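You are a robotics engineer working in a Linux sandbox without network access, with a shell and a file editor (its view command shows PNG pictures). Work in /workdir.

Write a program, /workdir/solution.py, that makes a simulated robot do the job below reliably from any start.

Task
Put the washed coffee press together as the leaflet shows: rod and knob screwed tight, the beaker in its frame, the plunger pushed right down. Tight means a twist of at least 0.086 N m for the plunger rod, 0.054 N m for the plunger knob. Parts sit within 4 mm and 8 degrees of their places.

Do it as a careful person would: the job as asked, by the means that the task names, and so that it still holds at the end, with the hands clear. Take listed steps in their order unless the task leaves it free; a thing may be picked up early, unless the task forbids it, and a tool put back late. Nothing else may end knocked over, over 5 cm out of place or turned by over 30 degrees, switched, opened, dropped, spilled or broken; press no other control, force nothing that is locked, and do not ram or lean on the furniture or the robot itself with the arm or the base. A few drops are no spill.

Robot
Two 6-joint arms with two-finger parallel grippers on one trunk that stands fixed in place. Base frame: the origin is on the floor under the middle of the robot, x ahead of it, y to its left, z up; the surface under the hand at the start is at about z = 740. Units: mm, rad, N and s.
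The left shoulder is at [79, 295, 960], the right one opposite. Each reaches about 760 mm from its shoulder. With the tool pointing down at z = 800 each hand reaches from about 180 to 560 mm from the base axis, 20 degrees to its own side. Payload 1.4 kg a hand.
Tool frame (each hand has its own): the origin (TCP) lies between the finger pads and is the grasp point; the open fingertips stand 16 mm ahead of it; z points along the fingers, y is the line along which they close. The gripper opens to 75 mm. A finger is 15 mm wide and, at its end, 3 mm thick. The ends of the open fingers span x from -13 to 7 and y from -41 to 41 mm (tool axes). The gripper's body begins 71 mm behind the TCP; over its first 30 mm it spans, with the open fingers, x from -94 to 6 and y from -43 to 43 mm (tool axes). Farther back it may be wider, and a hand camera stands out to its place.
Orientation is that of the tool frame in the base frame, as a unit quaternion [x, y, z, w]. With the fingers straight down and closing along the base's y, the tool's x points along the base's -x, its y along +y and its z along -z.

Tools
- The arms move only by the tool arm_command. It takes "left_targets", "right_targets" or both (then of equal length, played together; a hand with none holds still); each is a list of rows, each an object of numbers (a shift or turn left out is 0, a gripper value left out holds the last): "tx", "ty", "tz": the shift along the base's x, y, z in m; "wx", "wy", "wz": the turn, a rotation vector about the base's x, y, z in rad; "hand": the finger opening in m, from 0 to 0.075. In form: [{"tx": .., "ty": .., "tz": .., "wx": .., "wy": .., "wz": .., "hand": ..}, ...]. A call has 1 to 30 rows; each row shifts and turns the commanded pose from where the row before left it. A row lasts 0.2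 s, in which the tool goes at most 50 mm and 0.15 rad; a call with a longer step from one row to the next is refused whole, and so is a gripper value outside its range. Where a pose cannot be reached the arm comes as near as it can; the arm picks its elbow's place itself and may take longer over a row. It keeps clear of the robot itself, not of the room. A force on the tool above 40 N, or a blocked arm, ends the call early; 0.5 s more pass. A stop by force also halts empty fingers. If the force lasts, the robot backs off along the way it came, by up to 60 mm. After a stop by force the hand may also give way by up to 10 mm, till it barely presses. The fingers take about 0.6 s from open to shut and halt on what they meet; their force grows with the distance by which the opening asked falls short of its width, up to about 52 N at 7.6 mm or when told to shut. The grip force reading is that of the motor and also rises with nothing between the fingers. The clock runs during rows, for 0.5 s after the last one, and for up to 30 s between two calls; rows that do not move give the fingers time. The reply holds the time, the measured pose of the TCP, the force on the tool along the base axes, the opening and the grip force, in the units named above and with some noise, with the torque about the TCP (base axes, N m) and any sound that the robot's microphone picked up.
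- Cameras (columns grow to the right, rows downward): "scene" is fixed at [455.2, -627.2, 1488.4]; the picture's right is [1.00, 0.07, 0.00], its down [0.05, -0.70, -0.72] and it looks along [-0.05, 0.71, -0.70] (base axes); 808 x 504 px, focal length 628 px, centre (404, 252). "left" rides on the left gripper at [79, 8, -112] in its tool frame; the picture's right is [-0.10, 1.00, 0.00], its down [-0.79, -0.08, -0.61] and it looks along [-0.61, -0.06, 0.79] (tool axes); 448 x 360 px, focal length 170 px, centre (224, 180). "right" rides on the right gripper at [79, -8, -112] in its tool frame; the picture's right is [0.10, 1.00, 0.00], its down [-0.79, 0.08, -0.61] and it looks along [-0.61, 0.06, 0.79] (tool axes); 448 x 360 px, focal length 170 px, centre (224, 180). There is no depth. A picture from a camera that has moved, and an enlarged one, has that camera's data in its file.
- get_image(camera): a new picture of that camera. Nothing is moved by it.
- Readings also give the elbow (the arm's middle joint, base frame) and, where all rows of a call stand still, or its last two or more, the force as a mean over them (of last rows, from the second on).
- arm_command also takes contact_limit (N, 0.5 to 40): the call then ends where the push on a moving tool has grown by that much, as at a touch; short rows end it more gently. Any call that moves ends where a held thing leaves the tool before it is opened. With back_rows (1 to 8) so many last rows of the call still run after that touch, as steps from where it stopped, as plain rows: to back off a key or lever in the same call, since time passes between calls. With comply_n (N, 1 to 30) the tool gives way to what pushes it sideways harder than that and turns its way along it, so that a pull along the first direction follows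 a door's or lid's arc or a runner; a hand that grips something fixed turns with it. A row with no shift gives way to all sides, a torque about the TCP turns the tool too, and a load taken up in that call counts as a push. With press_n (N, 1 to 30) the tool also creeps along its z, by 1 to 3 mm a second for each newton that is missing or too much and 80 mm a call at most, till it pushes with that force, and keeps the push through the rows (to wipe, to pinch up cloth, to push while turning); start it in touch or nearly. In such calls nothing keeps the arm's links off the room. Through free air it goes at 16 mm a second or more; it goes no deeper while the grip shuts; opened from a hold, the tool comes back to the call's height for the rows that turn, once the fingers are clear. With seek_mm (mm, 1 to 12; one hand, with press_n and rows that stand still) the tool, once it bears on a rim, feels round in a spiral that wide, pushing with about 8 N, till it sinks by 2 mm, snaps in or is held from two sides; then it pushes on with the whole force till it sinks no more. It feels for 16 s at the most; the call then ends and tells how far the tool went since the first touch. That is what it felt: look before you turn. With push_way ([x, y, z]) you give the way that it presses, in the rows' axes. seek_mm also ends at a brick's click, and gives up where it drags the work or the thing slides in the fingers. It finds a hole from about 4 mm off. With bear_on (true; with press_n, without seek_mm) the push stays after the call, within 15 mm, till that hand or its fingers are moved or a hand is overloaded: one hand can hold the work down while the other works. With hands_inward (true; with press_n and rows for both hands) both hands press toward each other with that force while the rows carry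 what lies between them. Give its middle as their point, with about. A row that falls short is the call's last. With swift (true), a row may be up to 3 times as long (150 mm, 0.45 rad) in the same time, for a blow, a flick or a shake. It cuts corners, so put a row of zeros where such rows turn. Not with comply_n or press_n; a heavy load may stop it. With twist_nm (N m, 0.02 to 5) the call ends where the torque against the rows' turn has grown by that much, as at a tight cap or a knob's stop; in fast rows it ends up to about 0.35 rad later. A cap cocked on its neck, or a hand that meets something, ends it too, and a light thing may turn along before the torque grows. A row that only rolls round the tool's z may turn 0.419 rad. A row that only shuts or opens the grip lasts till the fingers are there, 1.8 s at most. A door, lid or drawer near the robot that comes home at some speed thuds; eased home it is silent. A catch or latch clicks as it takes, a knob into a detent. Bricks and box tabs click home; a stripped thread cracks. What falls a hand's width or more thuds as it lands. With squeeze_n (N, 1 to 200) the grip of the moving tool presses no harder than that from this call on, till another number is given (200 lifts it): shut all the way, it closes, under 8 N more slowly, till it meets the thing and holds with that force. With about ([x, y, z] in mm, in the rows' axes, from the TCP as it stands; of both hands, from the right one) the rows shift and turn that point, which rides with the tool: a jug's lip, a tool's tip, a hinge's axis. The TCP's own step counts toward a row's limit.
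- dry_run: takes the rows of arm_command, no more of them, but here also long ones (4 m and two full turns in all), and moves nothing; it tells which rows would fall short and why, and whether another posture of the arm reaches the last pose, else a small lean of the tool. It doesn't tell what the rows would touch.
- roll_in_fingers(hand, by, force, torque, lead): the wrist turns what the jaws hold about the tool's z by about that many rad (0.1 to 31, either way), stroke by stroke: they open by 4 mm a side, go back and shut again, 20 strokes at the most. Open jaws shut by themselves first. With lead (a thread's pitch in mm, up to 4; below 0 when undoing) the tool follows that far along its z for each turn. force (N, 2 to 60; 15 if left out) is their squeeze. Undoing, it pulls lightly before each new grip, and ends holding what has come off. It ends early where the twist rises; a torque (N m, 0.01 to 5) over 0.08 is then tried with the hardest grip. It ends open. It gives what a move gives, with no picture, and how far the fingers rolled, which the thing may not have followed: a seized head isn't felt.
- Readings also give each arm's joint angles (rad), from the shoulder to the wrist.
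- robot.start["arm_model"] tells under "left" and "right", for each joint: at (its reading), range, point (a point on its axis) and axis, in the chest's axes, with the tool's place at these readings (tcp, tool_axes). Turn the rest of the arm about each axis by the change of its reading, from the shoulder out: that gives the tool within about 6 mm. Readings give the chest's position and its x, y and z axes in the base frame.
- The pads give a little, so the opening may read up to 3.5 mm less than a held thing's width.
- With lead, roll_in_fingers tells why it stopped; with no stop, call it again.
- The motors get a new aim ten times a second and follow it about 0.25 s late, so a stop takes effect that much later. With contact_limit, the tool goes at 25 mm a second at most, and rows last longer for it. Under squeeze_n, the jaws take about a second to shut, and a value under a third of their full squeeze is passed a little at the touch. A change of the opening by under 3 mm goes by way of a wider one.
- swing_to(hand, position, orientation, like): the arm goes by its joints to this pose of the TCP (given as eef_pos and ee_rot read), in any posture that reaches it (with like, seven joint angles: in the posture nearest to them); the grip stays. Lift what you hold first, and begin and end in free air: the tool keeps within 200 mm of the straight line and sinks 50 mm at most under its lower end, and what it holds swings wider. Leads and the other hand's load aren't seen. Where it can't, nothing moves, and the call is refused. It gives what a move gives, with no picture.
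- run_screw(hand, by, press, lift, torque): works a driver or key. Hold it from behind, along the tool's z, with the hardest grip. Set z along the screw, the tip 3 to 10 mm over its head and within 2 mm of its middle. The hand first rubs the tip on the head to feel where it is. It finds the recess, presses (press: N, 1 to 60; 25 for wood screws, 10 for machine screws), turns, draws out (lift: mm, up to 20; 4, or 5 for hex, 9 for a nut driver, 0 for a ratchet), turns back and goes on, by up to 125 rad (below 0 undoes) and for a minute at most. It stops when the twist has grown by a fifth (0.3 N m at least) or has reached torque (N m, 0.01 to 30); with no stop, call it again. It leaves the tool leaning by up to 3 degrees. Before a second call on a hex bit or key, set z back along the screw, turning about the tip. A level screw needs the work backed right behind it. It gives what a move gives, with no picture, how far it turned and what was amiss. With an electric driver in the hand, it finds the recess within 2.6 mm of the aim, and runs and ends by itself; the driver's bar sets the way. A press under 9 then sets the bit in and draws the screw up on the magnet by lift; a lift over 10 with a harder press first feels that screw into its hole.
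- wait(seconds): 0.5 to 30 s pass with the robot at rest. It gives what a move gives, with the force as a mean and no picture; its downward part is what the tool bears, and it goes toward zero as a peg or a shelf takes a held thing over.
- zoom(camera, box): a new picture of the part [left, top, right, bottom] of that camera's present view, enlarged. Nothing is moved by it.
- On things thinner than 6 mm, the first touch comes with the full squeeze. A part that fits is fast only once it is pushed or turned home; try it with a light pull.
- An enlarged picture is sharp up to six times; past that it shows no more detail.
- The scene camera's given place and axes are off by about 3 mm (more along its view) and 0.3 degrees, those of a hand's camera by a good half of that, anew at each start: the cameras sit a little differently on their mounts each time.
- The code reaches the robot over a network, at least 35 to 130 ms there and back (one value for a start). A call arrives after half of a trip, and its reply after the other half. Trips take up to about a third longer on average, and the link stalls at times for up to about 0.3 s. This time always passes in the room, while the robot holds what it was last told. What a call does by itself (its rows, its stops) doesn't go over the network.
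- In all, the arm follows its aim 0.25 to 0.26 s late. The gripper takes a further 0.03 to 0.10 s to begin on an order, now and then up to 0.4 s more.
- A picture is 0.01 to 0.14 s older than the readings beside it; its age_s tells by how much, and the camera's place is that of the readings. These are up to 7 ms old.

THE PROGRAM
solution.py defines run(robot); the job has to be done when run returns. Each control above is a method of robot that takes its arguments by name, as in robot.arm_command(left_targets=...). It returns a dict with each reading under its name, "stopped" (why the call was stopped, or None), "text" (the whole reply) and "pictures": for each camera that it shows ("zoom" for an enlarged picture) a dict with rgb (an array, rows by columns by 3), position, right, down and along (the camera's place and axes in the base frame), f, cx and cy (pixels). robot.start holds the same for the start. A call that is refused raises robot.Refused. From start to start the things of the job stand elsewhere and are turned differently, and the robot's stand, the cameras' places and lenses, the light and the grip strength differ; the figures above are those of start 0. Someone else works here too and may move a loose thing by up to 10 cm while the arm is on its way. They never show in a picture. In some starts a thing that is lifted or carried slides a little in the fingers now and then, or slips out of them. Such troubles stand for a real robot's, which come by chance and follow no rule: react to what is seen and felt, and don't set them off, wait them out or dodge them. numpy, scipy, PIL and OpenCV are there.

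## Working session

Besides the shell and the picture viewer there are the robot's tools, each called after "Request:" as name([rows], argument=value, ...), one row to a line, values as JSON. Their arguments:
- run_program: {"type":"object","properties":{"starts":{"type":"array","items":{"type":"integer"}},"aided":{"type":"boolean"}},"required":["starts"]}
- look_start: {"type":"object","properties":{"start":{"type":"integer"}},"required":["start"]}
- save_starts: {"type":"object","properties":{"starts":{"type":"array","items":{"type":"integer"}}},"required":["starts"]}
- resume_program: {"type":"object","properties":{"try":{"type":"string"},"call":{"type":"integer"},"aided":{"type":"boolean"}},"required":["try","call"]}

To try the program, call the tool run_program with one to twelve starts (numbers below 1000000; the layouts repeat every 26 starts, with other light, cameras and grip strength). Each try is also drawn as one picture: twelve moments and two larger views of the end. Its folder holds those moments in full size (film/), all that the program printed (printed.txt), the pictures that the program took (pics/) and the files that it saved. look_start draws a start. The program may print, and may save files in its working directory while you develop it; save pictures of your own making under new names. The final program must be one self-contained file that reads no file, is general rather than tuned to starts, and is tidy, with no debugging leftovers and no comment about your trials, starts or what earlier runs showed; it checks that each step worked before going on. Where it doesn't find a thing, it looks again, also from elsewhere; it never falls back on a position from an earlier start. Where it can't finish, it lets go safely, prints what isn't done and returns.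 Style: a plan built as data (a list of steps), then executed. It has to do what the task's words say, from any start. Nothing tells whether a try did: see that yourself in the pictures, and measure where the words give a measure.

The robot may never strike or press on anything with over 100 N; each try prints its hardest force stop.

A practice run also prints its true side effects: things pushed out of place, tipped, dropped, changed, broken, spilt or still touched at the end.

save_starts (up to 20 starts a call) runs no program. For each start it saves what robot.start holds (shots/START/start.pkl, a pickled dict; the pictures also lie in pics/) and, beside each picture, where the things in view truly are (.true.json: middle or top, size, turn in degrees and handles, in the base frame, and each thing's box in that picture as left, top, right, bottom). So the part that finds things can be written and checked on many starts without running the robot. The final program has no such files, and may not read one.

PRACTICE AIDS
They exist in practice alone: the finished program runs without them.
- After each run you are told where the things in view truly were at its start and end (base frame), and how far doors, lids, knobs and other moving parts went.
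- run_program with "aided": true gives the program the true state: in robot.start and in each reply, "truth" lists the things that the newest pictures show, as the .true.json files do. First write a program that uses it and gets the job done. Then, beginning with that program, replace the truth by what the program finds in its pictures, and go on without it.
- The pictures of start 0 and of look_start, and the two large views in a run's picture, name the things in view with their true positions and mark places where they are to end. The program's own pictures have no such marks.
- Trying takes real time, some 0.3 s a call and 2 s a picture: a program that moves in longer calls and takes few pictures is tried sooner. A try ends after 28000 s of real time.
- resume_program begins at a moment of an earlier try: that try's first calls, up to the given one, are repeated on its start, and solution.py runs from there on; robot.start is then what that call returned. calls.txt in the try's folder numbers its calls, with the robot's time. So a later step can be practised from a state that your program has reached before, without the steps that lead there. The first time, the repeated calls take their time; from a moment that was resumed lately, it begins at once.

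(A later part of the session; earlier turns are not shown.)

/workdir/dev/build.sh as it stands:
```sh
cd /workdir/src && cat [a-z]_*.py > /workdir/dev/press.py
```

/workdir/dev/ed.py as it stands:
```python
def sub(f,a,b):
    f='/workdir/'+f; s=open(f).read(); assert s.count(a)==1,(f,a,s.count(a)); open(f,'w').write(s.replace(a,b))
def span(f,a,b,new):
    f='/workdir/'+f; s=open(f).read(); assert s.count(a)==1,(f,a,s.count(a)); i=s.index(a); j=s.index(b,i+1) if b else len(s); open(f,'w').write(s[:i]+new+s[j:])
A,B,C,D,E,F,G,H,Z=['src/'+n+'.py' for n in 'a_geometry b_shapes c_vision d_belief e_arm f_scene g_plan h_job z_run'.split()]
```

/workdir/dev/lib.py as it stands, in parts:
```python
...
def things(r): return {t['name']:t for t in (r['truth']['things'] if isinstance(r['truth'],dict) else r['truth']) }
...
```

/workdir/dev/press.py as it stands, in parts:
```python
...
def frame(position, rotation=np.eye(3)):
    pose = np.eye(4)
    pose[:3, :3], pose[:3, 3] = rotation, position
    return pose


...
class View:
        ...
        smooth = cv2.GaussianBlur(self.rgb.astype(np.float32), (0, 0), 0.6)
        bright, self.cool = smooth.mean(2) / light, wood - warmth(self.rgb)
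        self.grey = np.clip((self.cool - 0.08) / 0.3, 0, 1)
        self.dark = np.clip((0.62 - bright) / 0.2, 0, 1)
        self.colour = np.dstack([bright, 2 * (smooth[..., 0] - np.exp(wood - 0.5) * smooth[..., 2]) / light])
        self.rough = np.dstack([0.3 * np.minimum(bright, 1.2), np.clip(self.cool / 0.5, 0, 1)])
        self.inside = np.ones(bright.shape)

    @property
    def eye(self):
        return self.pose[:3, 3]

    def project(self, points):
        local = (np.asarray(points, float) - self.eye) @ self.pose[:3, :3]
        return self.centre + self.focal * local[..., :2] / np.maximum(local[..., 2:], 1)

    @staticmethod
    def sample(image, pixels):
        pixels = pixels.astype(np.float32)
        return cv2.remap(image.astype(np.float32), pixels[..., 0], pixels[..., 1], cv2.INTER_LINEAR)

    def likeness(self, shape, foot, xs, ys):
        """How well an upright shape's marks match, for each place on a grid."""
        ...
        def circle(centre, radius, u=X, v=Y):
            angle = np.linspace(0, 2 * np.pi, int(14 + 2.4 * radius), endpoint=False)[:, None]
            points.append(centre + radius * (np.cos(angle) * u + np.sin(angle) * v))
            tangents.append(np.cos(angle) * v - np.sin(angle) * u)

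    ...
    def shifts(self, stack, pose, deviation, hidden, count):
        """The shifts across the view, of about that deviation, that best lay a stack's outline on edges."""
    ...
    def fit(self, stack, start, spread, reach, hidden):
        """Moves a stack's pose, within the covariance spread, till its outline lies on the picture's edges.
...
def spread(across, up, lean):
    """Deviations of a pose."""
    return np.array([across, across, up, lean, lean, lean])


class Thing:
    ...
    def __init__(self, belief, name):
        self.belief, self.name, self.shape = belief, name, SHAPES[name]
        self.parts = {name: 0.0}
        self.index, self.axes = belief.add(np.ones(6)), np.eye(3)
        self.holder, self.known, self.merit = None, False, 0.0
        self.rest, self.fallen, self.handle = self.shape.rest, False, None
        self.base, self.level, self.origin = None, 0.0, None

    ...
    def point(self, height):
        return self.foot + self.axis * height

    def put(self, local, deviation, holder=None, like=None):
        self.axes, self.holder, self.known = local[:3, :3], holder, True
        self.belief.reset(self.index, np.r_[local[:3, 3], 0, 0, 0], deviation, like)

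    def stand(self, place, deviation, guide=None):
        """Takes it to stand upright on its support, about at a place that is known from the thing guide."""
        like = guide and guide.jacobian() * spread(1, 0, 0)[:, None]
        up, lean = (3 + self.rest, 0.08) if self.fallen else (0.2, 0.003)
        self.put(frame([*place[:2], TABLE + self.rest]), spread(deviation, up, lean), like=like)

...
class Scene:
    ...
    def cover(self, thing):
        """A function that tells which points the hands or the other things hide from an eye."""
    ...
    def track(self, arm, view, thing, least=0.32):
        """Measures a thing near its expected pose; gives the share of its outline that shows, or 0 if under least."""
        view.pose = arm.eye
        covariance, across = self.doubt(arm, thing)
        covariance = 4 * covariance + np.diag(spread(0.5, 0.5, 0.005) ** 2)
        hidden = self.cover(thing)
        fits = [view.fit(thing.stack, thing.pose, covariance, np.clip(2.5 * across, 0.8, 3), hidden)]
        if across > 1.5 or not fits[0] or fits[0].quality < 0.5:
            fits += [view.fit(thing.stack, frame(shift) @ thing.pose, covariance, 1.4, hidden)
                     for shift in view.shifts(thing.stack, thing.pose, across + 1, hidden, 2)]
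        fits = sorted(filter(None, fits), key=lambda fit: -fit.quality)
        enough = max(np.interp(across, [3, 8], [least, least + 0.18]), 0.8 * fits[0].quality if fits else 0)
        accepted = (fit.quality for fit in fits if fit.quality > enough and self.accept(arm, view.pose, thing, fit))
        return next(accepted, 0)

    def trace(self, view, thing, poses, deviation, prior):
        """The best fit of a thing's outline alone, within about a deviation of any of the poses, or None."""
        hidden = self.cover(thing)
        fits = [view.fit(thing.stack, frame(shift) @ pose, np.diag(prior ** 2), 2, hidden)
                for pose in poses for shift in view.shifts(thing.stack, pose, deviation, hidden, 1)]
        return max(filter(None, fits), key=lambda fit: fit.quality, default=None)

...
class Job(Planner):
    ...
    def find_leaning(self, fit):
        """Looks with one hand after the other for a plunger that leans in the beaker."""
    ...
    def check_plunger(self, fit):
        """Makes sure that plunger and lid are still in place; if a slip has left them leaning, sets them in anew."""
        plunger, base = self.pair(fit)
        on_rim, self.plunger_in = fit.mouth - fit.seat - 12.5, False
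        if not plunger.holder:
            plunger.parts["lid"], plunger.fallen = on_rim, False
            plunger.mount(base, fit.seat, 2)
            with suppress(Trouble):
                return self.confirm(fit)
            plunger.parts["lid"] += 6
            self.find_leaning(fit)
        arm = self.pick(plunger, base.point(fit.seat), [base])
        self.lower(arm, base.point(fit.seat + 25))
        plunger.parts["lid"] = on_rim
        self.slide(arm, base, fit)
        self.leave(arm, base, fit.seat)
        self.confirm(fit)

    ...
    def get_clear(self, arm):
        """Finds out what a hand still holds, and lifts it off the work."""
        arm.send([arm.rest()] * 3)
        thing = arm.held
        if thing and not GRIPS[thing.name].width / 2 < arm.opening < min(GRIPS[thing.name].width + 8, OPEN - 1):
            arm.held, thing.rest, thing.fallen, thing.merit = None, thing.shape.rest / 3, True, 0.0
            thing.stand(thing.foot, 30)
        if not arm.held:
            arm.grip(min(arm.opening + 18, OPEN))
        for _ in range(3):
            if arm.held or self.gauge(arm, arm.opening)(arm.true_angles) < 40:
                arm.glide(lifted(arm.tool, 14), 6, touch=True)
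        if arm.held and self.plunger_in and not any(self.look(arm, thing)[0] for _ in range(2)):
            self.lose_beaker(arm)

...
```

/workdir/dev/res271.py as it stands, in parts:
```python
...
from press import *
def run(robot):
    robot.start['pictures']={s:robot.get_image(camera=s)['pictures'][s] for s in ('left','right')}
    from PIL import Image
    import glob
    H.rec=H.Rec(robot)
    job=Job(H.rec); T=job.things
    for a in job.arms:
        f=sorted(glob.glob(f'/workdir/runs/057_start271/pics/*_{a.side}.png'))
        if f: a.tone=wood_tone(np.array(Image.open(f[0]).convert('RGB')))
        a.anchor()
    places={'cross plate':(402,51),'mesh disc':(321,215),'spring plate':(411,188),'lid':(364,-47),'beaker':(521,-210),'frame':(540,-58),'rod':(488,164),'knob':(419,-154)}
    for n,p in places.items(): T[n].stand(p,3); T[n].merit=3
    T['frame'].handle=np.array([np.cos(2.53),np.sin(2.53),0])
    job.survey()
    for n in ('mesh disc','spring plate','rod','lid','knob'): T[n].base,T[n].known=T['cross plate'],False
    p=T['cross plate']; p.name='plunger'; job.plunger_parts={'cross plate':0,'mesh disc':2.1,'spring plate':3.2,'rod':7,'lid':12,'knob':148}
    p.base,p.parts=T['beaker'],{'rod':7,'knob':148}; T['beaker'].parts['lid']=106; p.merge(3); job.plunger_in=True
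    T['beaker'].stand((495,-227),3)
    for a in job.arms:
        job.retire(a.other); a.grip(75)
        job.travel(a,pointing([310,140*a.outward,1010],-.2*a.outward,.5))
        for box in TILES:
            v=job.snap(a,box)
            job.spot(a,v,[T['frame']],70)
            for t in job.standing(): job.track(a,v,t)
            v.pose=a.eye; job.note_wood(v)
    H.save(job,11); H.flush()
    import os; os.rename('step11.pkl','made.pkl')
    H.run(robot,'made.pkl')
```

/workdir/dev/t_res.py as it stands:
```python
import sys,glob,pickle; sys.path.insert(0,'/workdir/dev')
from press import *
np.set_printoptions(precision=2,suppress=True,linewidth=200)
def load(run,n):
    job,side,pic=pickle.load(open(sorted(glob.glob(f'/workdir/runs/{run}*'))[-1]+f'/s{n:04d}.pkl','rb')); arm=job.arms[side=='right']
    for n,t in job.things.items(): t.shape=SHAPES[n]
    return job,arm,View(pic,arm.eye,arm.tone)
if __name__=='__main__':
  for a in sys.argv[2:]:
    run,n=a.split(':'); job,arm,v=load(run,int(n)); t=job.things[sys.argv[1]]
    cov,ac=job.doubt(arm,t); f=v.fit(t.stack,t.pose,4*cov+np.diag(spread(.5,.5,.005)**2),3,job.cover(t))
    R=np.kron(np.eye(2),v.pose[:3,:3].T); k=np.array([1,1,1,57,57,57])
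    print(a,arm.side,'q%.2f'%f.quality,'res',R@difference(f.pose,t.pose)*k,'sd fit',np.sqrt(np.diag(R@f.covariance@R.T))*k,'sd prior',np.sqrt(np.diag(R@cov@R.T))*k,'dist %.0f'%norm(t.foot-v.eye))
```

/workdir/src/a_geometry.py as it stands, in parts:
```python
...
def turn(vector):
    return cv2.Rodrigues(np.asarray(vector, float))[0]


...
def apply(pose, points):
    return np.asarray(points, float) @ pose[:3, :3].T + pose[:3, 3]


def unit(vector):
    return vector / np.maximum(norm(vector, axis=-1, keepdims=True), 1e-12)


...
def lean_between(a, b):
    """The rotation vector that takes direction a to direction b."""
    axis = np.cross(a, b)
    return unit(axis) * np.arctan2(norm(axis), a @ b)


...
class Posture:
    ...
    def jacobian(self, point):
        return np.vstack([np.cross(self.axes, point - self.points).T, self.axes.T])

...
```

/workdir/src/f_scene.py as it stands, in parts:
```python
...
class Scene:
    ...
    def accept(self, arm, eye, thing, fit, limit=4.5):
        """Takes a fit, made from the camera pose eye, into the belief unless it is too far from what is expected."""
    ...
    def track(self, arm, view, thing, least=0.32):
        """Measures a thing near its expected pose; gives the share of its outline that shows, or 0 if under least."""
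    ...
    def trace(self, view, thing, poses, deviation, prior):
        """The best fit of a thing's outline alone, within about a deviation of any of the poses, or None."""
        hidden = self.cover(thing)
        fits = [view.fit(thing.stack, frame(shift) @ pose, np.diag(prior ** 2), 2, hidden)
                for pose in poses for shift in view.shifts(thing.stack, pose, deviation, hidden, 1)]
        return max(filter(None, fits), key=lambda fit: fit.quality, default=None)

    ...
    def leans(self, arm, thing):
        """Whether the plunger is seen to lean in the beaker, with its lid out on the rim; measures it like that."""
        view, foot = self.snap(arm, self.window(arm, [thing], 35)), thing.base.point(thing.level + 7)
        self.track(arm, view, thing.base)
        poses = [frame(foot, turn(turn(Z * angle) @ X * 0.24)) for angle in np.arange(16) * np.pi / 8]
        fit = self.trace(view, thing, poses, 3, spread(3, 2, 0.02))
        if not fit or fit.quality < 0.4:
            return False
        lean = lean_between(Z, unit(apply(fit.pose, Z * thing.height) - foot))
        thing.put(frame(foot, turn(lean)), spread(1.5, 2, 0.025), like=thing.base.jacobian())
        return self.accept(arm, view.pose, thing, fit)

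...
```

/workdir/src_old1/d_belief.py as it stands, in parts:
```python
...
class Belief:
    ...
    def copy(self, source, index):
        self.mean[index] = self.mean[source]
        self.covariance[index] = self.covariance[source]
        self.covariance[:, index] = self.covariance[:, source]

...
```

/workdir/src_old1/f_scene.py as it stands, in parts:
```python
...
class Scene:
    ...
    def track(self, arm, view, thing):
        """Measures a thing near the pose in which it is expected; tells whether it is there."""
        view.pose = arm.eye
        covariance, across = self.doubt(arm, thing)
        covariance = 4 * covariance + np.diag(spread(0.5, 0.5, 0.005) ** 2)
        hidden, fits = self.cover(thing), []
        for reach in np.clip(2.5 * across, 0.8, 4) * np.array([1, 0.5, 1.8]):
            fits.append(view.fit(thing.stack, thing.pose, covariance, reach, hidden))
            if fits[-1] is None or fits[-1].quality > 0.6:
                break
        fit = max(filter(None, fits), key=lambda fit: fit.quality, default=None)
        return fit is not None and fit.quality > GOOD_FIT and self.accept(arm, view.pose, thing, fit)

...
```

View /tmp/m.png

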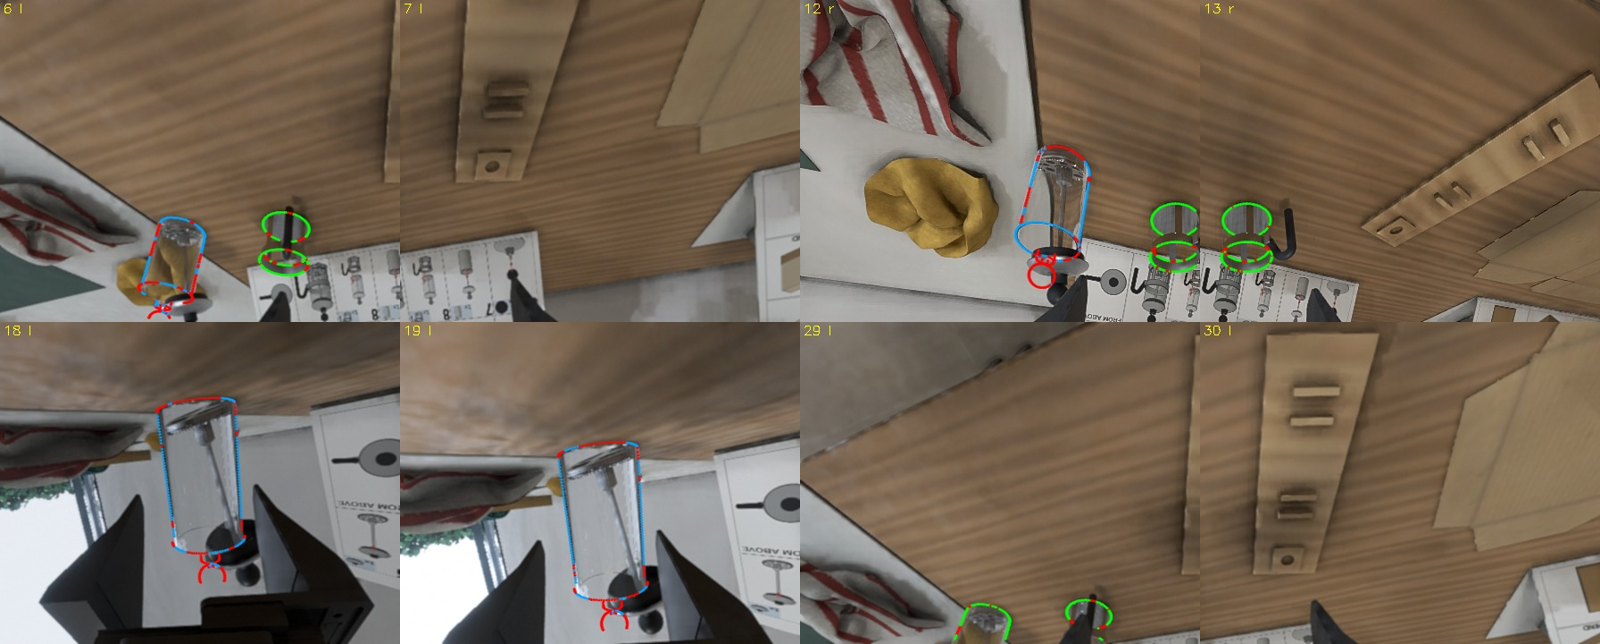

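```bash
cd /workdir/dev; python3 - <<'E'
from ed import *
sub(D,'''        self.rest, self.fallen, self.handle = self.shape.rest, False, None
''','''        self.rest, self.fallen, self.shaken, self.handle = self.shape.rest, False, False, None
''')
sub(D,'''    @property
    def face(self):''','''    @property
    def guises(self):
        """The stacks that it may show; once it has been shaken by a fall, what sat loosely on it may be askew."""
        return [self.stack, self.stack[:1]] if self.shaken else [self.stack]

    @property
    def face(self):''')
span(F,'''        hidden = self.cover(thing)
        fits = [view.fit(thing.stack, thing.pose''','''        fits = sorted(''','''        hidden, fits = self.cover(thing), []
        for stack in thing.guises:
            fits.append(view.fit(stack, thing.pose, covariance, np.clip(2.5 * across, 0.8, 3), hidden))
            if across > 1.5 or not fits[-1] or fits[-1].quality < 0.5:
                fits += [view.fit(stack, frame(shift) @ thing.pose, covariance, 1.4, hidden)
                         for shift in view.shifts(stack, thing.pose, across + 1, hidden, 2)]
''')
sub(F,'''        fits = [view.fit(thing.stack, frame(shift) @ pose, np.diag(prior ** 2), 2, hidden)
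                for pose in poses for shift in view.shifts(thing.stack, pose, deviation, hidden, 1)]''','''        fits = [view.fit(stack, frame(shift) @ pose, np.diag(prior ** 2), 2, hidden) for stack in thing.guises
                for pose in poses for shift in view.shifts(stack, pose, deviation, hidden, 1)]''')
sub(H,'''            thing.stand(thing.foot, 30)
        if not arm.held:''','''            thing.shaken = self.plunger_in
            thing.stand(thing.foot, 30)
        if not arm.held:''')
E
sh build.sh; sed -i "s/    T\['beaker'\].stand((495,-227),3)/    T['beaker'].stand((495,-227),3); T['beaker'].shaken=True/" res271.py; sed -n '/def track/,/def refit/p' press.py; cp res271.py ../solution.py; python3 -c "import press"
```

```text
    def track(self, arm, view, thing, least=0.32):
        """Measures a thing near its expected pose; gives the share of its outline that shows, or 0 if under least."""
        view.pose = arm.eye
        covariance, across = self.doubt(arm, thing)
        covariance = 4 * covariance + np.diag(spread(0.5, 0.5, 0.005) ** 2)
        hidden, fits = self.cover(thing), []
        for stack in thing.guises:
            fits.append(view.fit(stack, thing.pose, covariance, np.clip(2.5 * across, 0.8, 3), hidden))
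            if across > 1.5 or not fits[-1] or fits[-1].quality < 0.5:
                fits += [view.fit(stack, frame(shift) @ thing.pose, covariance, 1.4, hidden)
                         for shift in view.shifts(stack, thing.pose, across + 1, hidden, 2)]
        fits = sorted(filter(None, fits), key=lambda fit: -fit.quality)
        enough = max(np.interp(across, [3, 8], [least, least + 0.18]), 0.8 * fits[0].quality if fits else 0)
        accepted = (fit.quality for fit in fits if fit.quality > enough and self.accept(arm, view.pose, thing, fit))
        return next(accepted, 0)

    def trace(self, view, thing, poses, deviation, prior):
        """The best fit of a thing's outline alone, within about a deviation of any of the poses, or None."""
        hidden = self.cover(thing)
        fits = [view.fit(stack, frame(shift) @ pose, np.diag(prior ** 2), 2, hidden) for stack in thing.guises
                for pose in poses for shift in view.shifts(stack, pose, deviation, hidden, 1)]
        return max(filter(None, fits), key=lambda fit: fit.quality, default=None)

    def refit(self, arm, view, thing):
```

Request:
resume_program(try="057_start271", call=494)

```text
start 271: the program ran to its end; ended at 1486 s after 317 calls; force stops 0; side effects: none; picture: runs/060_start271/film.png
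truly, at the start (base frame, mm): cross plate middle [402.0, 51.0, 749.0], turned -89.0 degrees; mesh disc middle [321.0, 215.0, 759.0], turned -107.0 degrees; spring plate middle [411.0, 188.0, 760.0], turned -107.0 degrees; press lid middle [364.0, -47.0, 759.0], turned 75.0 degrees; glass beaker middle [521.0, -210.0, 799.0], turned -159.0 degrees; press frame middle [525.0, -49.0, 793.0], turned 145.0 degrees; plunger rod middle [488.0, 164.0, 822.0], turned 163.0 degrees; plunger knob middle [419.0, -154.0, 752.0], turned 74.0 degrees; drying board middle [397.0, 192.0, 749.0], turned -107.0 degrees; tea towel middle [386.0, -407.0, 757.0]; pizza box lid flap middle [435.0, 377.0, 741.0], turned to 0.0 degrees (shut 90.0, open 0.0); pizza box right lid wing middle [326.0, 487.0, 741.0], turned to 0.0 degrees (shut 90.0, open 0.0)
truly, at the end (base frame, mm): press lid middle [573.0, -51.0, 880.0], turned 48.0 degrees; glass beaker middle [544.0, -62.0, 805.0], turned -150.0 degrees; press frame middle [526.0, -48.0, 793.0], turned 143.0 degrees; plunger knob middle [581.0, -49.0, 911.0], turned 34.0 degrees; tea towel middle [386.0, -407.0, 757.0]; drying board middle [397.0, 192.0, 749.0], turned -107.0 degrees; pizza box lid flap middle [435.0, 377.0, 741.0], turned to 0.0 degrees (shut 90.0, open 0.0); pizza box lid middle [435.0, 491.0, 741.0], turned to 0.0 degrees (shut 90.0, open 0.0); pizza box left lid wing middle [544.0, 487.0, 741.0], turned to 0.0 degrees (shut 90.0, open 0.0); yellow napkin middle [627.0, -411.0, 755.0]
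truly, parts that move: pizza box lid flap turns from 90 (shut) to 0 (open) degrees: 0 at the start, 0 to 0 on the way, 0 at the end; pizza box right lid wing turns from 90 (shut) to 0 (open) degrees: 0 at the start, 0 to 0 on the way, 0 at the end; pizza box lid turns from 90 (shut) to 0 (open) degrees: 0 at the start, 0 to 0 on the way, 0 at the end; pizza box left lid wing turns from 90 (shut) to 0 (open) degrees: 0 at the start, 0 to 0 on the way, 0 at the end; pizza box back wall turns from 90 (shut) to 0 (open) degrees: -0 at the start, -0 to -0 on the way, -0 at the end; pizza box right back ear turns from 90 (shut) to 0 (open) degrees: 0 at the start, 0 to 0 on the way, 0 at the end
[314] step 12 the lid and the knob are not seen on the beaker
```

```bash
cd /workdir; cp fallback_057.py solution.py; grep -n "STEP\|TROUBLE\|FAIL\|END\|GIVE\|LID" runs/060_start271/log.txt | cut -c1-200; sed -n '/STEP 12/,$p' runs/060_start271/log.txt | grep -v nudge | cut -c1-150 | head -90
```

```text
17:[13] STEP 11 stand the beaker in its frame t 0 18:04:44
31:[28] LID DROP 0 65.2
78:[58] STEP 12 see that the lid is still on and the plunger right down t 927.9 18:07:48
94:[68] TROUBLE the plunger is not seen to be down on the frame ['_run_module_as_main', '_run_code', '<module>', 'check_plunger', 'confirm']
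99:[76] TROUBLE the lid and the knob are not seen on the beaker ['_run_module_as_main', '_run_code', '<module>', 'check_plunger', 'find_leaning']
125:[99] TROUBLE the plunger is not seen to be down on the frame ['_run_module_as_main', '_run_code', '<module>', 'check_plunger', 'confirm']
130:[107] TROUBLE the lid and the knob are not seen on the beaker ['_run_module_as_main', '_run_code', '<module>', 'check_plunger', 'find_leaning']
156:[130] TROUBLE the plunger is not seen to be down on the frame ['_run_module_as_main', '_run_code', '<module>', 'check_plunger', 'confirm']
161:[138] TROUBLE the lid and the knob are not seen on the beaker ['_run_module_as_main', '_run_code', '<module>', 'check_plunger', 'find_leaning']
187:[161] TROUBLE the plunger is not seen to be down on the frame ['_run_module_as_main', '_run_code', '<module>', 'check_plunger', 'confirm']
192:[169] TROUBLE the lid and the knob are not seen on the beaker ['_run_module_as_main', '_run_code', '<module>', 'check_plunger', 'find_leaning']
218:[192] TROUBLE the plunger is not seen to be down on the frame ['_run_module_as_main', '_run_code', '<module>', 'check_plunger', 'confirm']
223:[200] TROUBLE the lid and the knob are not seen on the beaker ['_run_module_as_main', '_run_code', '<module>', 'check_plunger', 'find_leaning']
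315:[292] TROUBLE the plunger is not seen to be down on the frame ['_run_module_as_main', '_run_code', '<module>', 'check_plunger', 'confirm']
320:[300] TROUBLE the lid and the knob are not seen on the beaker ['_run_module_as_main', '_run_code', '<module>', 'check_plunger', 'find_leaning']
334:[314] GIVE UP the lid and the knob are not seen on the beaker
[58] STEP 12 see that the lid is still on and the plunger right down t 927.9 18:07:48
[59]    l frame ok q0.46 n292 s1.6 sd2.0 [ 0.4 -0.3 -0.1]
[59]    l plunge NO q0.24 n161 s-1.0 sd2.5 
[59]    spot l []
[60]    r frame ok q0.55 n239 s0.8 sd1.3 [0.1 0.2 0. ]
[60]    r plunge NO q0.23 n245 s-1.0 sd2.3 
[60]    spot r []
[60] level plunger False 8.5 [544.1 -60.3]
[63]   travel l [506.1 -40.8 974.5] miss [ -3.9   0.3 -11.8   1.2   1.8  -0.4]
[64]    l frame ok q0.56 n132 s1.4 sd5.2 [-1.8  1.9  0. ]
[64]    l plunge NO q0.23 n218 s-1.0 sd1.9 
[64] level plunger False 8.5 [542.3 -58.4]
[67]   travel r [496.8 -72.3 972.1] miss [ 1.3 -1.8  2.1  0.2 -0.2  0.4]
[68]    r frame ok q0.53 n289 s0.9 sd7.8 [ 1.3 -1.6  0. ]
[68]    r plunge NO q0.20 n212 s-1.0 sd2.0 
[68] level plunger False 8.5 [543.6 -60. ]
[68] TROUBLE the plunger is not seen to be down on the frame ['_run_module_as_main', '_run_code', '<module>', 'check_plunger', 'confirm']
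[71]   travel l [513.  -46.  987.5] miss [ 0.9  2.9 -2.   0.2 -0.   0.1]
[72]    l frame ok q0.48 n100 s1.0 sd3.1 [-1.   1.6  0. ]
[75]   travel r [524.  -58.8 989.7] miss [-0.8  1.4  2.8  0.3 -0.1  0.4]
[76]    r frame ok q0.53 n114 s1.1 sd2.9 [-0.3 -0.2  0. ]
[76] TROUBLE the lid and the knob are not seen on the beaker ['_run_module_as_main', '_run_code', '<module>', 'check_plunger', 'find_leaning']
[76] RECOVER
[78]   grip l 75.0 -> 75.2
[80]   grip r 75.0 -> 74.5
[83]   travel l [ 310.  140. 1010.] miss [-2.5 -1.1  0.9  0.  -0.1 -0.3]
[84]    l frame ok q0.48 n145 s2.0 sd5.9 [-2.  -0.4  0. ]
[84]    spot l []
[85]    l frame NO - sd0.7 
[85]    spot l []
[88]   travel r [ 310. -140. 1010.] miss [-2.9  1.4  1.3  0.2  0.3  0.3]
[89]    r frame ok q0.56 n164 s1.0 sd4.2 [ 1.6 -1.3  0. ]
[89]    spot r []
[90]    r frame ok q0.52 n242 s0.5 sd0.6 [0.1 0.  0. ]
[90]    spot r []
[91]    r frame ok q0.51 n271 s0.5 sd2.0 [-0.2  0.1  0. ]
[91]    r plunge NO q0.16 n214 s-1.0 sd2.1 
[91]    spot r []
[91] level plunger False 8.5 [541.9 -60.1]
[94]   travel l [503.9 -40.6 974.5] miss [ 2.4  1.3  1.7  0.1 -0.3 -0. ]
[95]    l frame ok q0.55 n215 s1.4 sd5.3 [2.1 2.8 0. ]
[95]    l plunge NO q0.22 n248 s-1.0 sd2.0 
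[95] level plunger False 8.5 [544.  -57.3]
[98]   travel r [498.5 -71.2 972.1] miss [-2.1  0.6  0.7  0.   0.2  0.3]
[99]    r frame ok q0.49 n150 s0.6 sd5.3 [-1.  -1.6  0. ]
[99]    r plunge NO q0.22 n196 s-1.0 sd2.0 
[99] level plunger False 8.5 [543.  -58.9]
[99] TROUBLE the plunger is not seen to be down on the frame ['_run_module_as_main', '_run_code', '<module>', 'check_plunger', 'confirm']
[102]   travel l [512.3 -45.  987.5] miss [-0.1  0.   1.1  0.1 -0.3 -0.4]
[103]    l frame ok q0.49 n104 s1.1 sd2.8 [ 0.6  1.1 -0. ]
[106]   travel r [524.9 -58.3 989.7] miss [-0.2 -0.1  0.3  0.1 -0.1  0.2]
[107]    r frame ok q0.48 n108 s0.8 sd2.4 [-0.2 -0.2  0. ]
[107] TROUBLE the lid and the knob are not seen on the beaker ['_run_module_as_main', '_run_code', '<module>', 'check_plunger', 'find_leaning']
[107] RECOVER
[109]   grip l 75.0 -> 75.2
[111]   grip r 75.0 -> 74.5
[114]   travel l [ 310.  140. 1010.] miss [-2.4  0.3 -0.9  0.2  0.3 -0.1]
[115]    l frame ok q0.47 n151 s2.0 sd5.8 [-1.8 -0.9  0. ]
[115]    spot l []
[116]    l frame NO - sd0.7 
[116]    spot l []
[119]   travel r [ 310. -140. 1010.] miss [0.5 0.5 0.4 0.2 0.2 0. ]
[120]    r frame ok q0.58 n178 s0.7 sd3.6 [ 1.  -0.8  0. ]
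[120]    spot r []
[121]    r frame ok q0.54 n240 s0.5 sd0.5 [-0.1 -0.   0. ]
[121]    spot r [('frame', 542, -60, 1.8)]
[122]    r frame ok q0.51 n263 s0.5 sd2.0 [0.2 0.1 0. ]
[122]    r plunge NO q0.17 n198 s-1.0 sd2.1 
[122]    spot r []
[122] level plunger False 8.5 [542.5 -59.7]
[125]   travel l [504.5 -40.2 974.5] miss [ 0.7  0.2  2.  -0.2 -0.2 -0.1]
[126]    l frame ok q0.57 n169 s0.9 sd5.2 [1.4 2.  0. ]
[126]    l plunge NO q0.20 n251 s-1.0 sd2.0 
[126] level plunger False 8.5 [543.9 -57.7]
[129]   travel r [498.3 -71.5 972.1] miss [ 0.2  0.2  1.8  0.2 -0.1  0.1]
[130]    r frame ok q0.50 n162 s0.3 sd5.2 [-0.4 -0.9  0. ]
[130]    r plunge NO q0.21 n197 s-1.0 sd2.0 
[130] level plunger False 8.5 [543.5 -58.6]
[130] TROUBLE the plunger is not seen to be down on the frame ['_run_module_as_main', '_run_code', '<module>', 'check_plunger', 'confirm']
[133]   travel l [512.8 -44.7 987.5] miss [ 1.6  1.5  0.8  0.1 -0.3 -0.3]
[134]    l frame ok q0.48 n103 s0.6 sd2.7 [ 0.2  0.6 -0. ]
[137]   travel r [525.  -58.4 989.7] miss [-0.8 -0.9  0.2  0.1 -0.2  0. ]
[138]    r frame ok q0.49 n100 s0.9 sd2.3 [-0.4  0.   0. ]
[138] TROUBLE the lid and the knob are not seen on the beaker ['_run_module_as_main', '_run_code', '<module>', 'check_plunger', 'find_leaning']
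[138] RECOVER
[140]   grip l 75.0 -> 75.2
[142]   grip r 75.0 -> 74.5
[145]   travel l [ 310.  140. 1010.] miss [-1.7 -0.3 -1.1  0.4  0.2 -0.2]
[146]    l frame NO q0.39 n158 s-1.0 sd5.7 
[146]    spot l []
```

```bash
cd /workdir/dev; cat > t_lean.py <<'E'
from t_res import *
from multiprocessing import Pool
def one(n):
    job,arm,v=load('060',n); t=job.things['cross plate']; t.parts['lid']=109; t.level=8.5
    job.track(arm,v,t.base); foot=t.base.point(15.5)
    poses=[frame(foot, turn(turn(Z * a) @ X * 0.24)) for a in np.arange(16) * np.pi / 8]
    f=job.trace(v,t,poses,3,spread(3,2,.02)); im=v.rgb.copy()
    if f:
        for u,w in zip(v.project(f.points),f.weights): cv2.circle(im,tuple(np.round(u).astype(int).tolist()),1,(0,255,0) if w>.4 else (255,0,0),-1)
        lean=lean_between(Z, unit(apply(f.pose, Z * t.height) - foot))
        t.put(frame(foot, turn(lean)), spread(1.5, 2, 0.025), like=t.base.jacobian())
        print(n,arm.side,'q%.2f'%f.quality,len(f.points),'knob',apply(f.pose,Z*160),'foot',f.pose[:3,3]-foot,job.accept(arm,v.pose,t,f),t.point(160),flush=True)
    cv2.putText(im,str(n),(3,14),0,.5,(255,255,0))
    return cv2.resize(im,(400,322))
ims=Pool(4).map(one,[59,60,64,68,72,76,91,99])
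cv2.imwrite('/tmp/m.png',np.vstack([np.hstack(ims[:4]),np.hstack(ims[4:])])[...,::-1])
E
OMP_NUM_THREADS=1 timeout 100 python3 t_lean.py
```

```text
59 left q0.56 127 knob [586.42 -51.14 912.31] foot [ 1.58 -4.96  2.84] True [584.81 -50.51 911.37]
64 left q0.38 279 knob [583.72 -47.56 908.69] foot [ 5.27 -0.8  -2.28] True [583.45 -47.6  909.47]
68 right q0.45 292 knob [585.26 -46.2  911.1 ] foot [2.48 1.11 1.31] True [584.3  -45.81 908.94]
60 right q0.46 270 knob [587.29 -43.24 909.14] foot [ 1.93  3.24 -0.23] True [586.26 -44.09 909.43]
76 right q0.39 295 knob [582.67 -44.22 908.67] foot [ 1.77  2.06 -1.63] True [582.66 -44.21 909.04]
72 left q0.37 280 knob [584.62 -47.22 908.39] foot [ 3.42  0.59 -2.04] True [584.21 -47.27 908.71]
99 right q0.42 288 knob [584.66 -44.8  909.03] foot [ 0.66  1.06 -0.65] True [584.45 -44.63 909.3 ]
91 right q0.40 266 knob [586.74 -43.93 906.99] foot [ 4.02  1.53 -2.55] True [584.96 -44.51 907.96]
```

View /tmp/m.png

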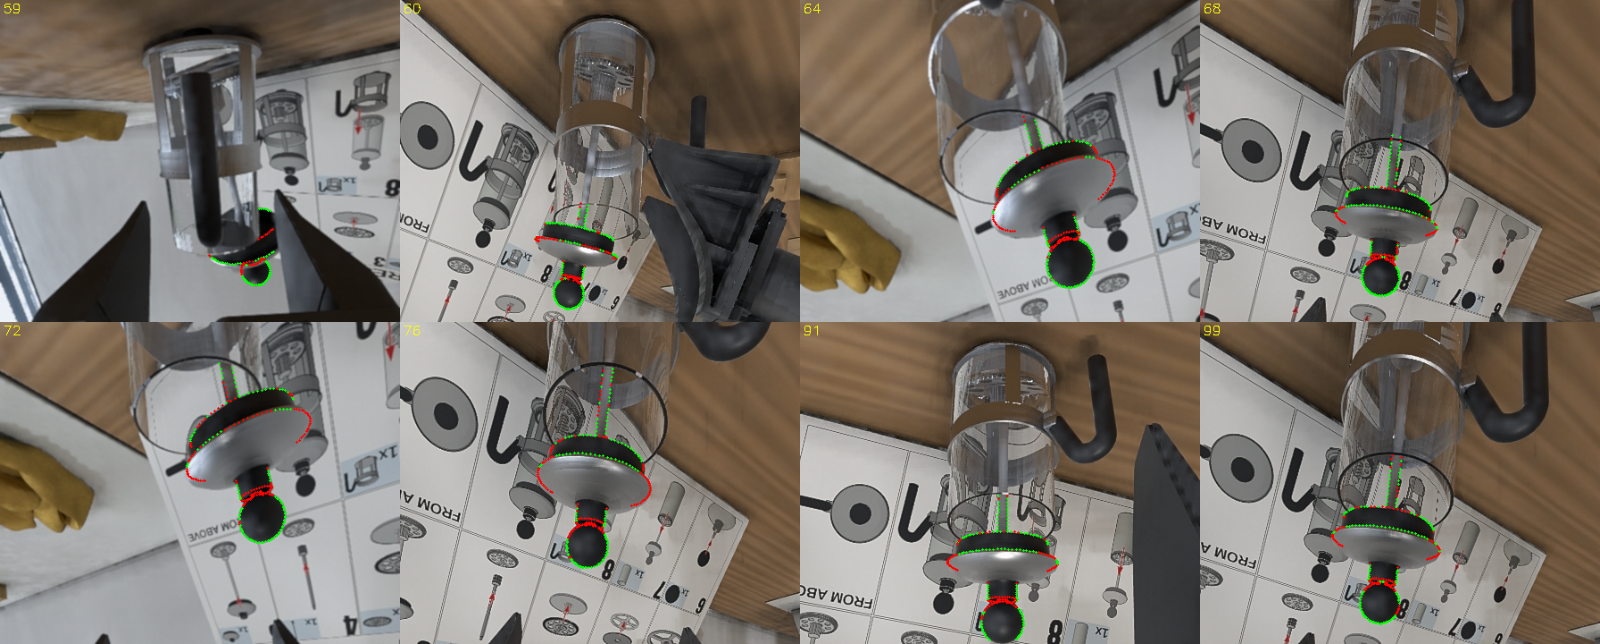

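```bash
cd /workdir/dev; python3 - <<'E'
from ed import *
sub(F,'if not fit or fit.quality < 0.4:\n            return False\n        lean','if not fit or fit.quality < 0.32:\n            return False\n        lean')
sub(H,'''            self.find_leaning(fit)
''','''            self.find_leaning(fit)
            del plunger.parts["lid"]
''')
E
sh build.sh; python3 - <<'E'
s=open('/workdir/dev/res271.py').read()
s=s.replace("def run(robot):","Job.attempt=lambda s,step,a: step(s,*a)\ndef run(robot):")
open('/workdir/solution.py','w').write(s)
E
python3 -c "import press"
```

```text
(no output)
```

Request:
resume_program(try="057_start271", call=494)

```text
start 271: the program ran to its end; ended at 1015 s after 105 calls; force stops 0; side effects: none; picture: runs/061_start271/film.png
truly, at the start (base frame, mm): cross plate middle [402.0, 51.0, 749.0], turned -89.0 degrees; mesh disc middle [321.0, 215.0, 759.0], turned -107.0 degrees; spring plate middle [411.0, 188.0, 760.0], turned -107.0 degrees; press lid middle [364.0, -47.0, 759.0], turned 75.0 degrees; glass beaker middle [521.0, -210.0, 799.0], turned -159.0 degrees; press frame middle [525.0, -49.0, 793.0], turned 145.0 degrees; plunger rod middle [488.0, 164.0, 822.0], turned 163.0 degrees; plunger knob middle [419.0, -154.0, 752.0], turned 74.0 degrees; drying board middle [397.0, 192.0, 749.0], turned -107.0 degrees; tea towel middle [386.0, -407.0, 757.0]; pizza box lid flap middle [435.0, 377.0, 741.0], turned to 0.0 degrees (shut 90.0, open 0.0); pizza box right lid wing middle [326.0, 487.0, 741.0], turned to 0.0 degrees (shut 90.0, open 0.0)
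truly, at the end (base frame, mm): press lid middle [542.0, -62.0, 871.0], turned 41.0 degrees; glass beaker middle [542.0, -62.0, 805.0], turned -153.0 degrees; press frame middle [524.0, -49.0, 793.0], turned 144.0 degrees; plunger rod middle [542.0, -62.0, 830.0], turned -105.0 degrees; plunger knob middle [542.0, -62.0, 909.0], turned 30.0 degrees; tea towel middle [386.0, -407.0, 757.0]; drying board middle [397.0, 192.0, 749.0], turned -107.0 degrees; pizza box lid flap middle [435.0, 377.0, 741.0], turned to 0.0 degrees (shut 90.0, open 0.0); pizza box left lid wing middle [544.0, 487.0, 741.0], turned to 0.0 degrees (shut 90.0, open 0.0); yellow napkin middle [627.0, -411.0, 755.0]
truly, parts that move: pizza box lid flap turns from 90 (shut) to 0 (open) degrees: 0 at the start, 0 to 0 on the way, 0 at the end; pizza box right lid wing turns from 90 (shut) to 0 (open) degrees: 0 at the start, 0 to 0 on the way, 0 at the end; pizza box lid turns from 90 (shut) to 0 (open) degrees: 0 at the start, 0 to 0 on the way, 0 at the end; pizza box left lid wing turns from 90 (shut) to 0 (open) degrees: 0 at the start, 0 to 0 on the way, 0 at the end; pizza box back wall turns from 90 (shut) to 0 (open) degrees: -0 at the start, -0 to -0 on the way, -0 at the end
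```

```bash
cd /workdir; cp fallback_057.py solution.py; sed -n '/STEP 12/,$p' runs/061_start271/log.txt | grep -v nudge | cut -c1-130 | head -70; awk 'length>120' dev/press.py | wc -l
```

```text
[68] STEP 12 see that the lid is still on and the plunger right down t 938.6 18:33:54
[69]    l frame ok q0.45 n293 s1.9 sd2.0 [ 0.4 -0.5 -0. ]
[69]    l plunge NO q0.19 n158 s-1.0 sd2.5 
[69]    spot l []
[70]    r frame ok q0.57 n240 s0.7 sd1.3 [-0.   0.3  0. ]
[70]    r plunge NO q0.22 n233 s-1.0 sd2.3 
[70]    spot r []
[70] level plunger False 8.5 [543.  -60.3]
[73]   travel l [505.  -40.8 974.5] miss [ -4.2   0.1 -11.6   1.3   1.6  -0.5]
[74]    l frame ok q0.52 n210 s1.2 sd5.2 [-0.4  1.6  0. ]
[74]    l plunge NO q0.19 n223 s-1.0 sd1.9 
[74] level plunger False 8.5 [542.6 -58.7]
[77]   travel r [497.  -72.5 972.1] miss [-1.3 -0.2  1.4  0.1  0.1  0.3]
[78]    r frame ok q0.59 n237 s0.7 sd7.8 [ 0.1 -1.   0. ]
[78]    r plunge NO q0.24 n240 s-1.0 sd2.0 
[78] level plunger False 8.5 [542.6 -59.7]
[78] TROUBLE the plunger is not seen to be down on the frame ['_run_module_as_main', '_run_code', '<module>', '<lambda>', 'check_p
[81]   travel l [512.  -45.6 987.5] miss [ 1.3  0.8 -1.2  0.5 -0.2 -0.4]
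[82]    l frame ok q0.44 n97 s1.3 sd3.2 [-0.3  2.4  0. ]
[82] grasp plunger right tilt 0.90 [26.2 36.6 84.7  7.1 -0.  -0. ]
[85]   travel r [579.1 -44.7 967.5] miss [ 2.  -0.   4.2 -0.  -0.5 -0.2]
[86]   grip r 52 -> 51.7
[87]    r plunge ok q0.44 n155 s2.3 sd3.0 [-0.9 -0.4  0.5]
[88]   glide r miss [ 1.1  1.3  1.8  0.3 -0.4  0.1]
[89]    r plunge ok q0.44 n177 s1.1 sd2.0 [-0.3  0.1  0.1]
[90]   glide r miss [-0.1  1.7  2.   0.2 -0.4  0.1]
[94]   grip r 0 -> 25.2
[95]   glide r miss [ 0.7  0.6  8.6  0.4 -1.  -0. ]
[96]   glide r miss [ 0.3  1.9  5.1 -0.  -0.7  0. ]
[97]   glide r miss [ 0.4  1.9 -0.3 -0.1  0.   0.2]
[98]   glide r miss [ 1.6  0.7  3.9  0.2 -0.8 -0.2]
[98] slid to 5.1 8.1
[100]   grip r 44.6 -> 44.1
[101]   glide r miss [ 0.6  0.6  1.   0.1 -0.  -0.1]
[102]    r frame NO q0.29 n136 s-1.0 sd4.0 
[102]    spot r []
[102]    r plunge ok q0.38 n230 s1.3 sd4.1 [3.2 0.3 0.6]
[102] level plunger True 9.1 [540.9 -61.1]
[102] STEP 13 take the hands clear t 1009.6 18:35:56
[103] END 1015.2 18:36:02
0
```

```bash
cd /workdir; cp dev/press.py solution.py; cp solution.py fallback_062.py; cp -r src src_old14; python3 -c "import ast;ast.parse(open('solution.py').read())"; grep -n "open(\|pickle\|truth\|print(" solution.py; diff fallback_057.py solution.py | grep '^>' | cut -c1-125
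```

```text
2060:            print(f"Stopped: {reason}. Not done: " + "; ".join(label for label, *_ in PLAN[number:]) + ".")
2062:    print("The coffee press is put together.")
> from dataclasses import dataclass, replace
>         self.rest, self.fallen, self.shaken, self.handle = self.shape.rest, False, False, None
>     def guises(self):
>         """The stacks that it may show; once it has been shaken by a fall, what sat loosely on it may be askew."""
>         return [self.stack, self.stack[:1]] if self.shaken else [self.stack]
> 
>     @property
>         hidden, fits = self.cover(thing), []
>         for stack in thing.guises:
>             fits.append(view.fit(stack, thing.pose, covariance, np.clip(2.5 * across, 0.8, 3), hidden))
>             if across > 1.5 or not fits[-1] or fits[-1].quality < 0.5:
>                 fits += [view.fit(stack, frame(shift) @ thing.pose, covariance, 1.4, hidden)
>                          for shift in view.shifts(stack, thing.pose, across + 1, hidden, 2)]
>         fits = [view.fit(stack, frame(shift) @ pose, np.diag(prior ** 2), 2, hidden) for stack in thing.guises
>                 for pose in poses for shift in view.shifts(stack, pose, deviation, hidden, 1)]
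>     def leans(self, arm, thing):
>         """Whether the plunger is seen to lean in the beaker, with its lid out on the rim; measures it like that."""
>         view, foot = self.snap(arm, self.window(arm, [thing], 35)), thing.base.point(thing.level + 7)
>         self.track(arm, view, thing.base)
>         poses = [frame(foot, turn(turn(Z * angle) @ X * 0.24)) for angle in np.arange(16) * np.pi / 8]
>         fit = self.trace(view, thing, poses, 3, spread(3, 2, 0.02))
>         if not fit or fit.quality < 0.32:
>             return False
>         lean = lean_between(Z, unit(apply(fit.pose, Z * thing.height) - foot))
>         thing.put(frame(foot, turn(lean)), spread(1.5, 2, 0.025), like=thing.base.jacobian())
>         return self.accept(arm, view.pose, thing, fit)
> 
> 
>         def plumb():
>             return thing.point(grip.height) - Z * grip.height if thing.base else thing.foot
> 
>             arm, pose = self.choose_grasp(thing, plumb(), goal, near, slide)
>             offset = inv(frame(plumb())) @ pose
>             if not self.look(arm, thing)[0] or norm(difference(frame(plumb()) @ offset, pose)) > 20:
>             arm.glide(lifted(frame(plumb()) @ offset, *grip.clear(12 + 20 * grip.way[1])))
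>                 self.close_on(arm, thing, frame(plumb()) @ offset)
>                 arm.glide(lifted(frame(plumb()) @ offset, *grip.clear(55)))
>     def find_leaning(self, fit):
>         """Looks with one hand after the other for a plunger that leans in the beaker."""
>         plunger, base = self.pair(fit)
>         for watcher in self.arms:
>             plunger.mount(base, fit.seat, 2)
>             with suppress(Trouble):
>                 self.retire(watcher.other)
>                 self.post(watcher, base, fit.mouth + 15)
>                 if self.leans(watcher, plunger):
>                     return
>         raise Trouble("the lid and the knob are not seen on the beaker")
> 
>     def check_plunger(self, fit):
>         """Makes sure that plunger and lid are still in place; if a slip has left them leaning, sets them in anew."""
>         plunger, base = self.pair(fit)
>         on_rim, self.plunger_in = fit.mouth - fit.seat - 12.5, False
>         if not plunger.holder:
>             plunger.parts["lid"], plunger.fallen = on_rim, False
>             plunger.mount(base, fit.seat, 2)
>             with suppress(Trouble):
>                 return self.confirm(fit)
>             plunger.parts["lid"] += 6
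>             self.find_leaning(fit)
>             del plunger.parts["lid"]
>         arm = self.pick(plunger, base.point(fit.seat), [base])
>         self.lower(arm, base.point(fit.seat + 25))
>         plunger.parts["lid"] = on_rim
>         self.slide(arm, base, fit)
>         self.leave(arm, base, fit.seat)
>         self.confirm(fit)
> 
>             thing.shaken = self.plunger_in
> FRAMED_PLUNGER = replace(PLUNGER, onto="frame", mouth=PLUNGER.mouth + BEAKER.seat, seat=PLUNGER.seat + BEAKER.seat)
>     ("see that the lid is still on and the plunger right down", Job.check_plunger, FRAMED_PLUNGER),
```

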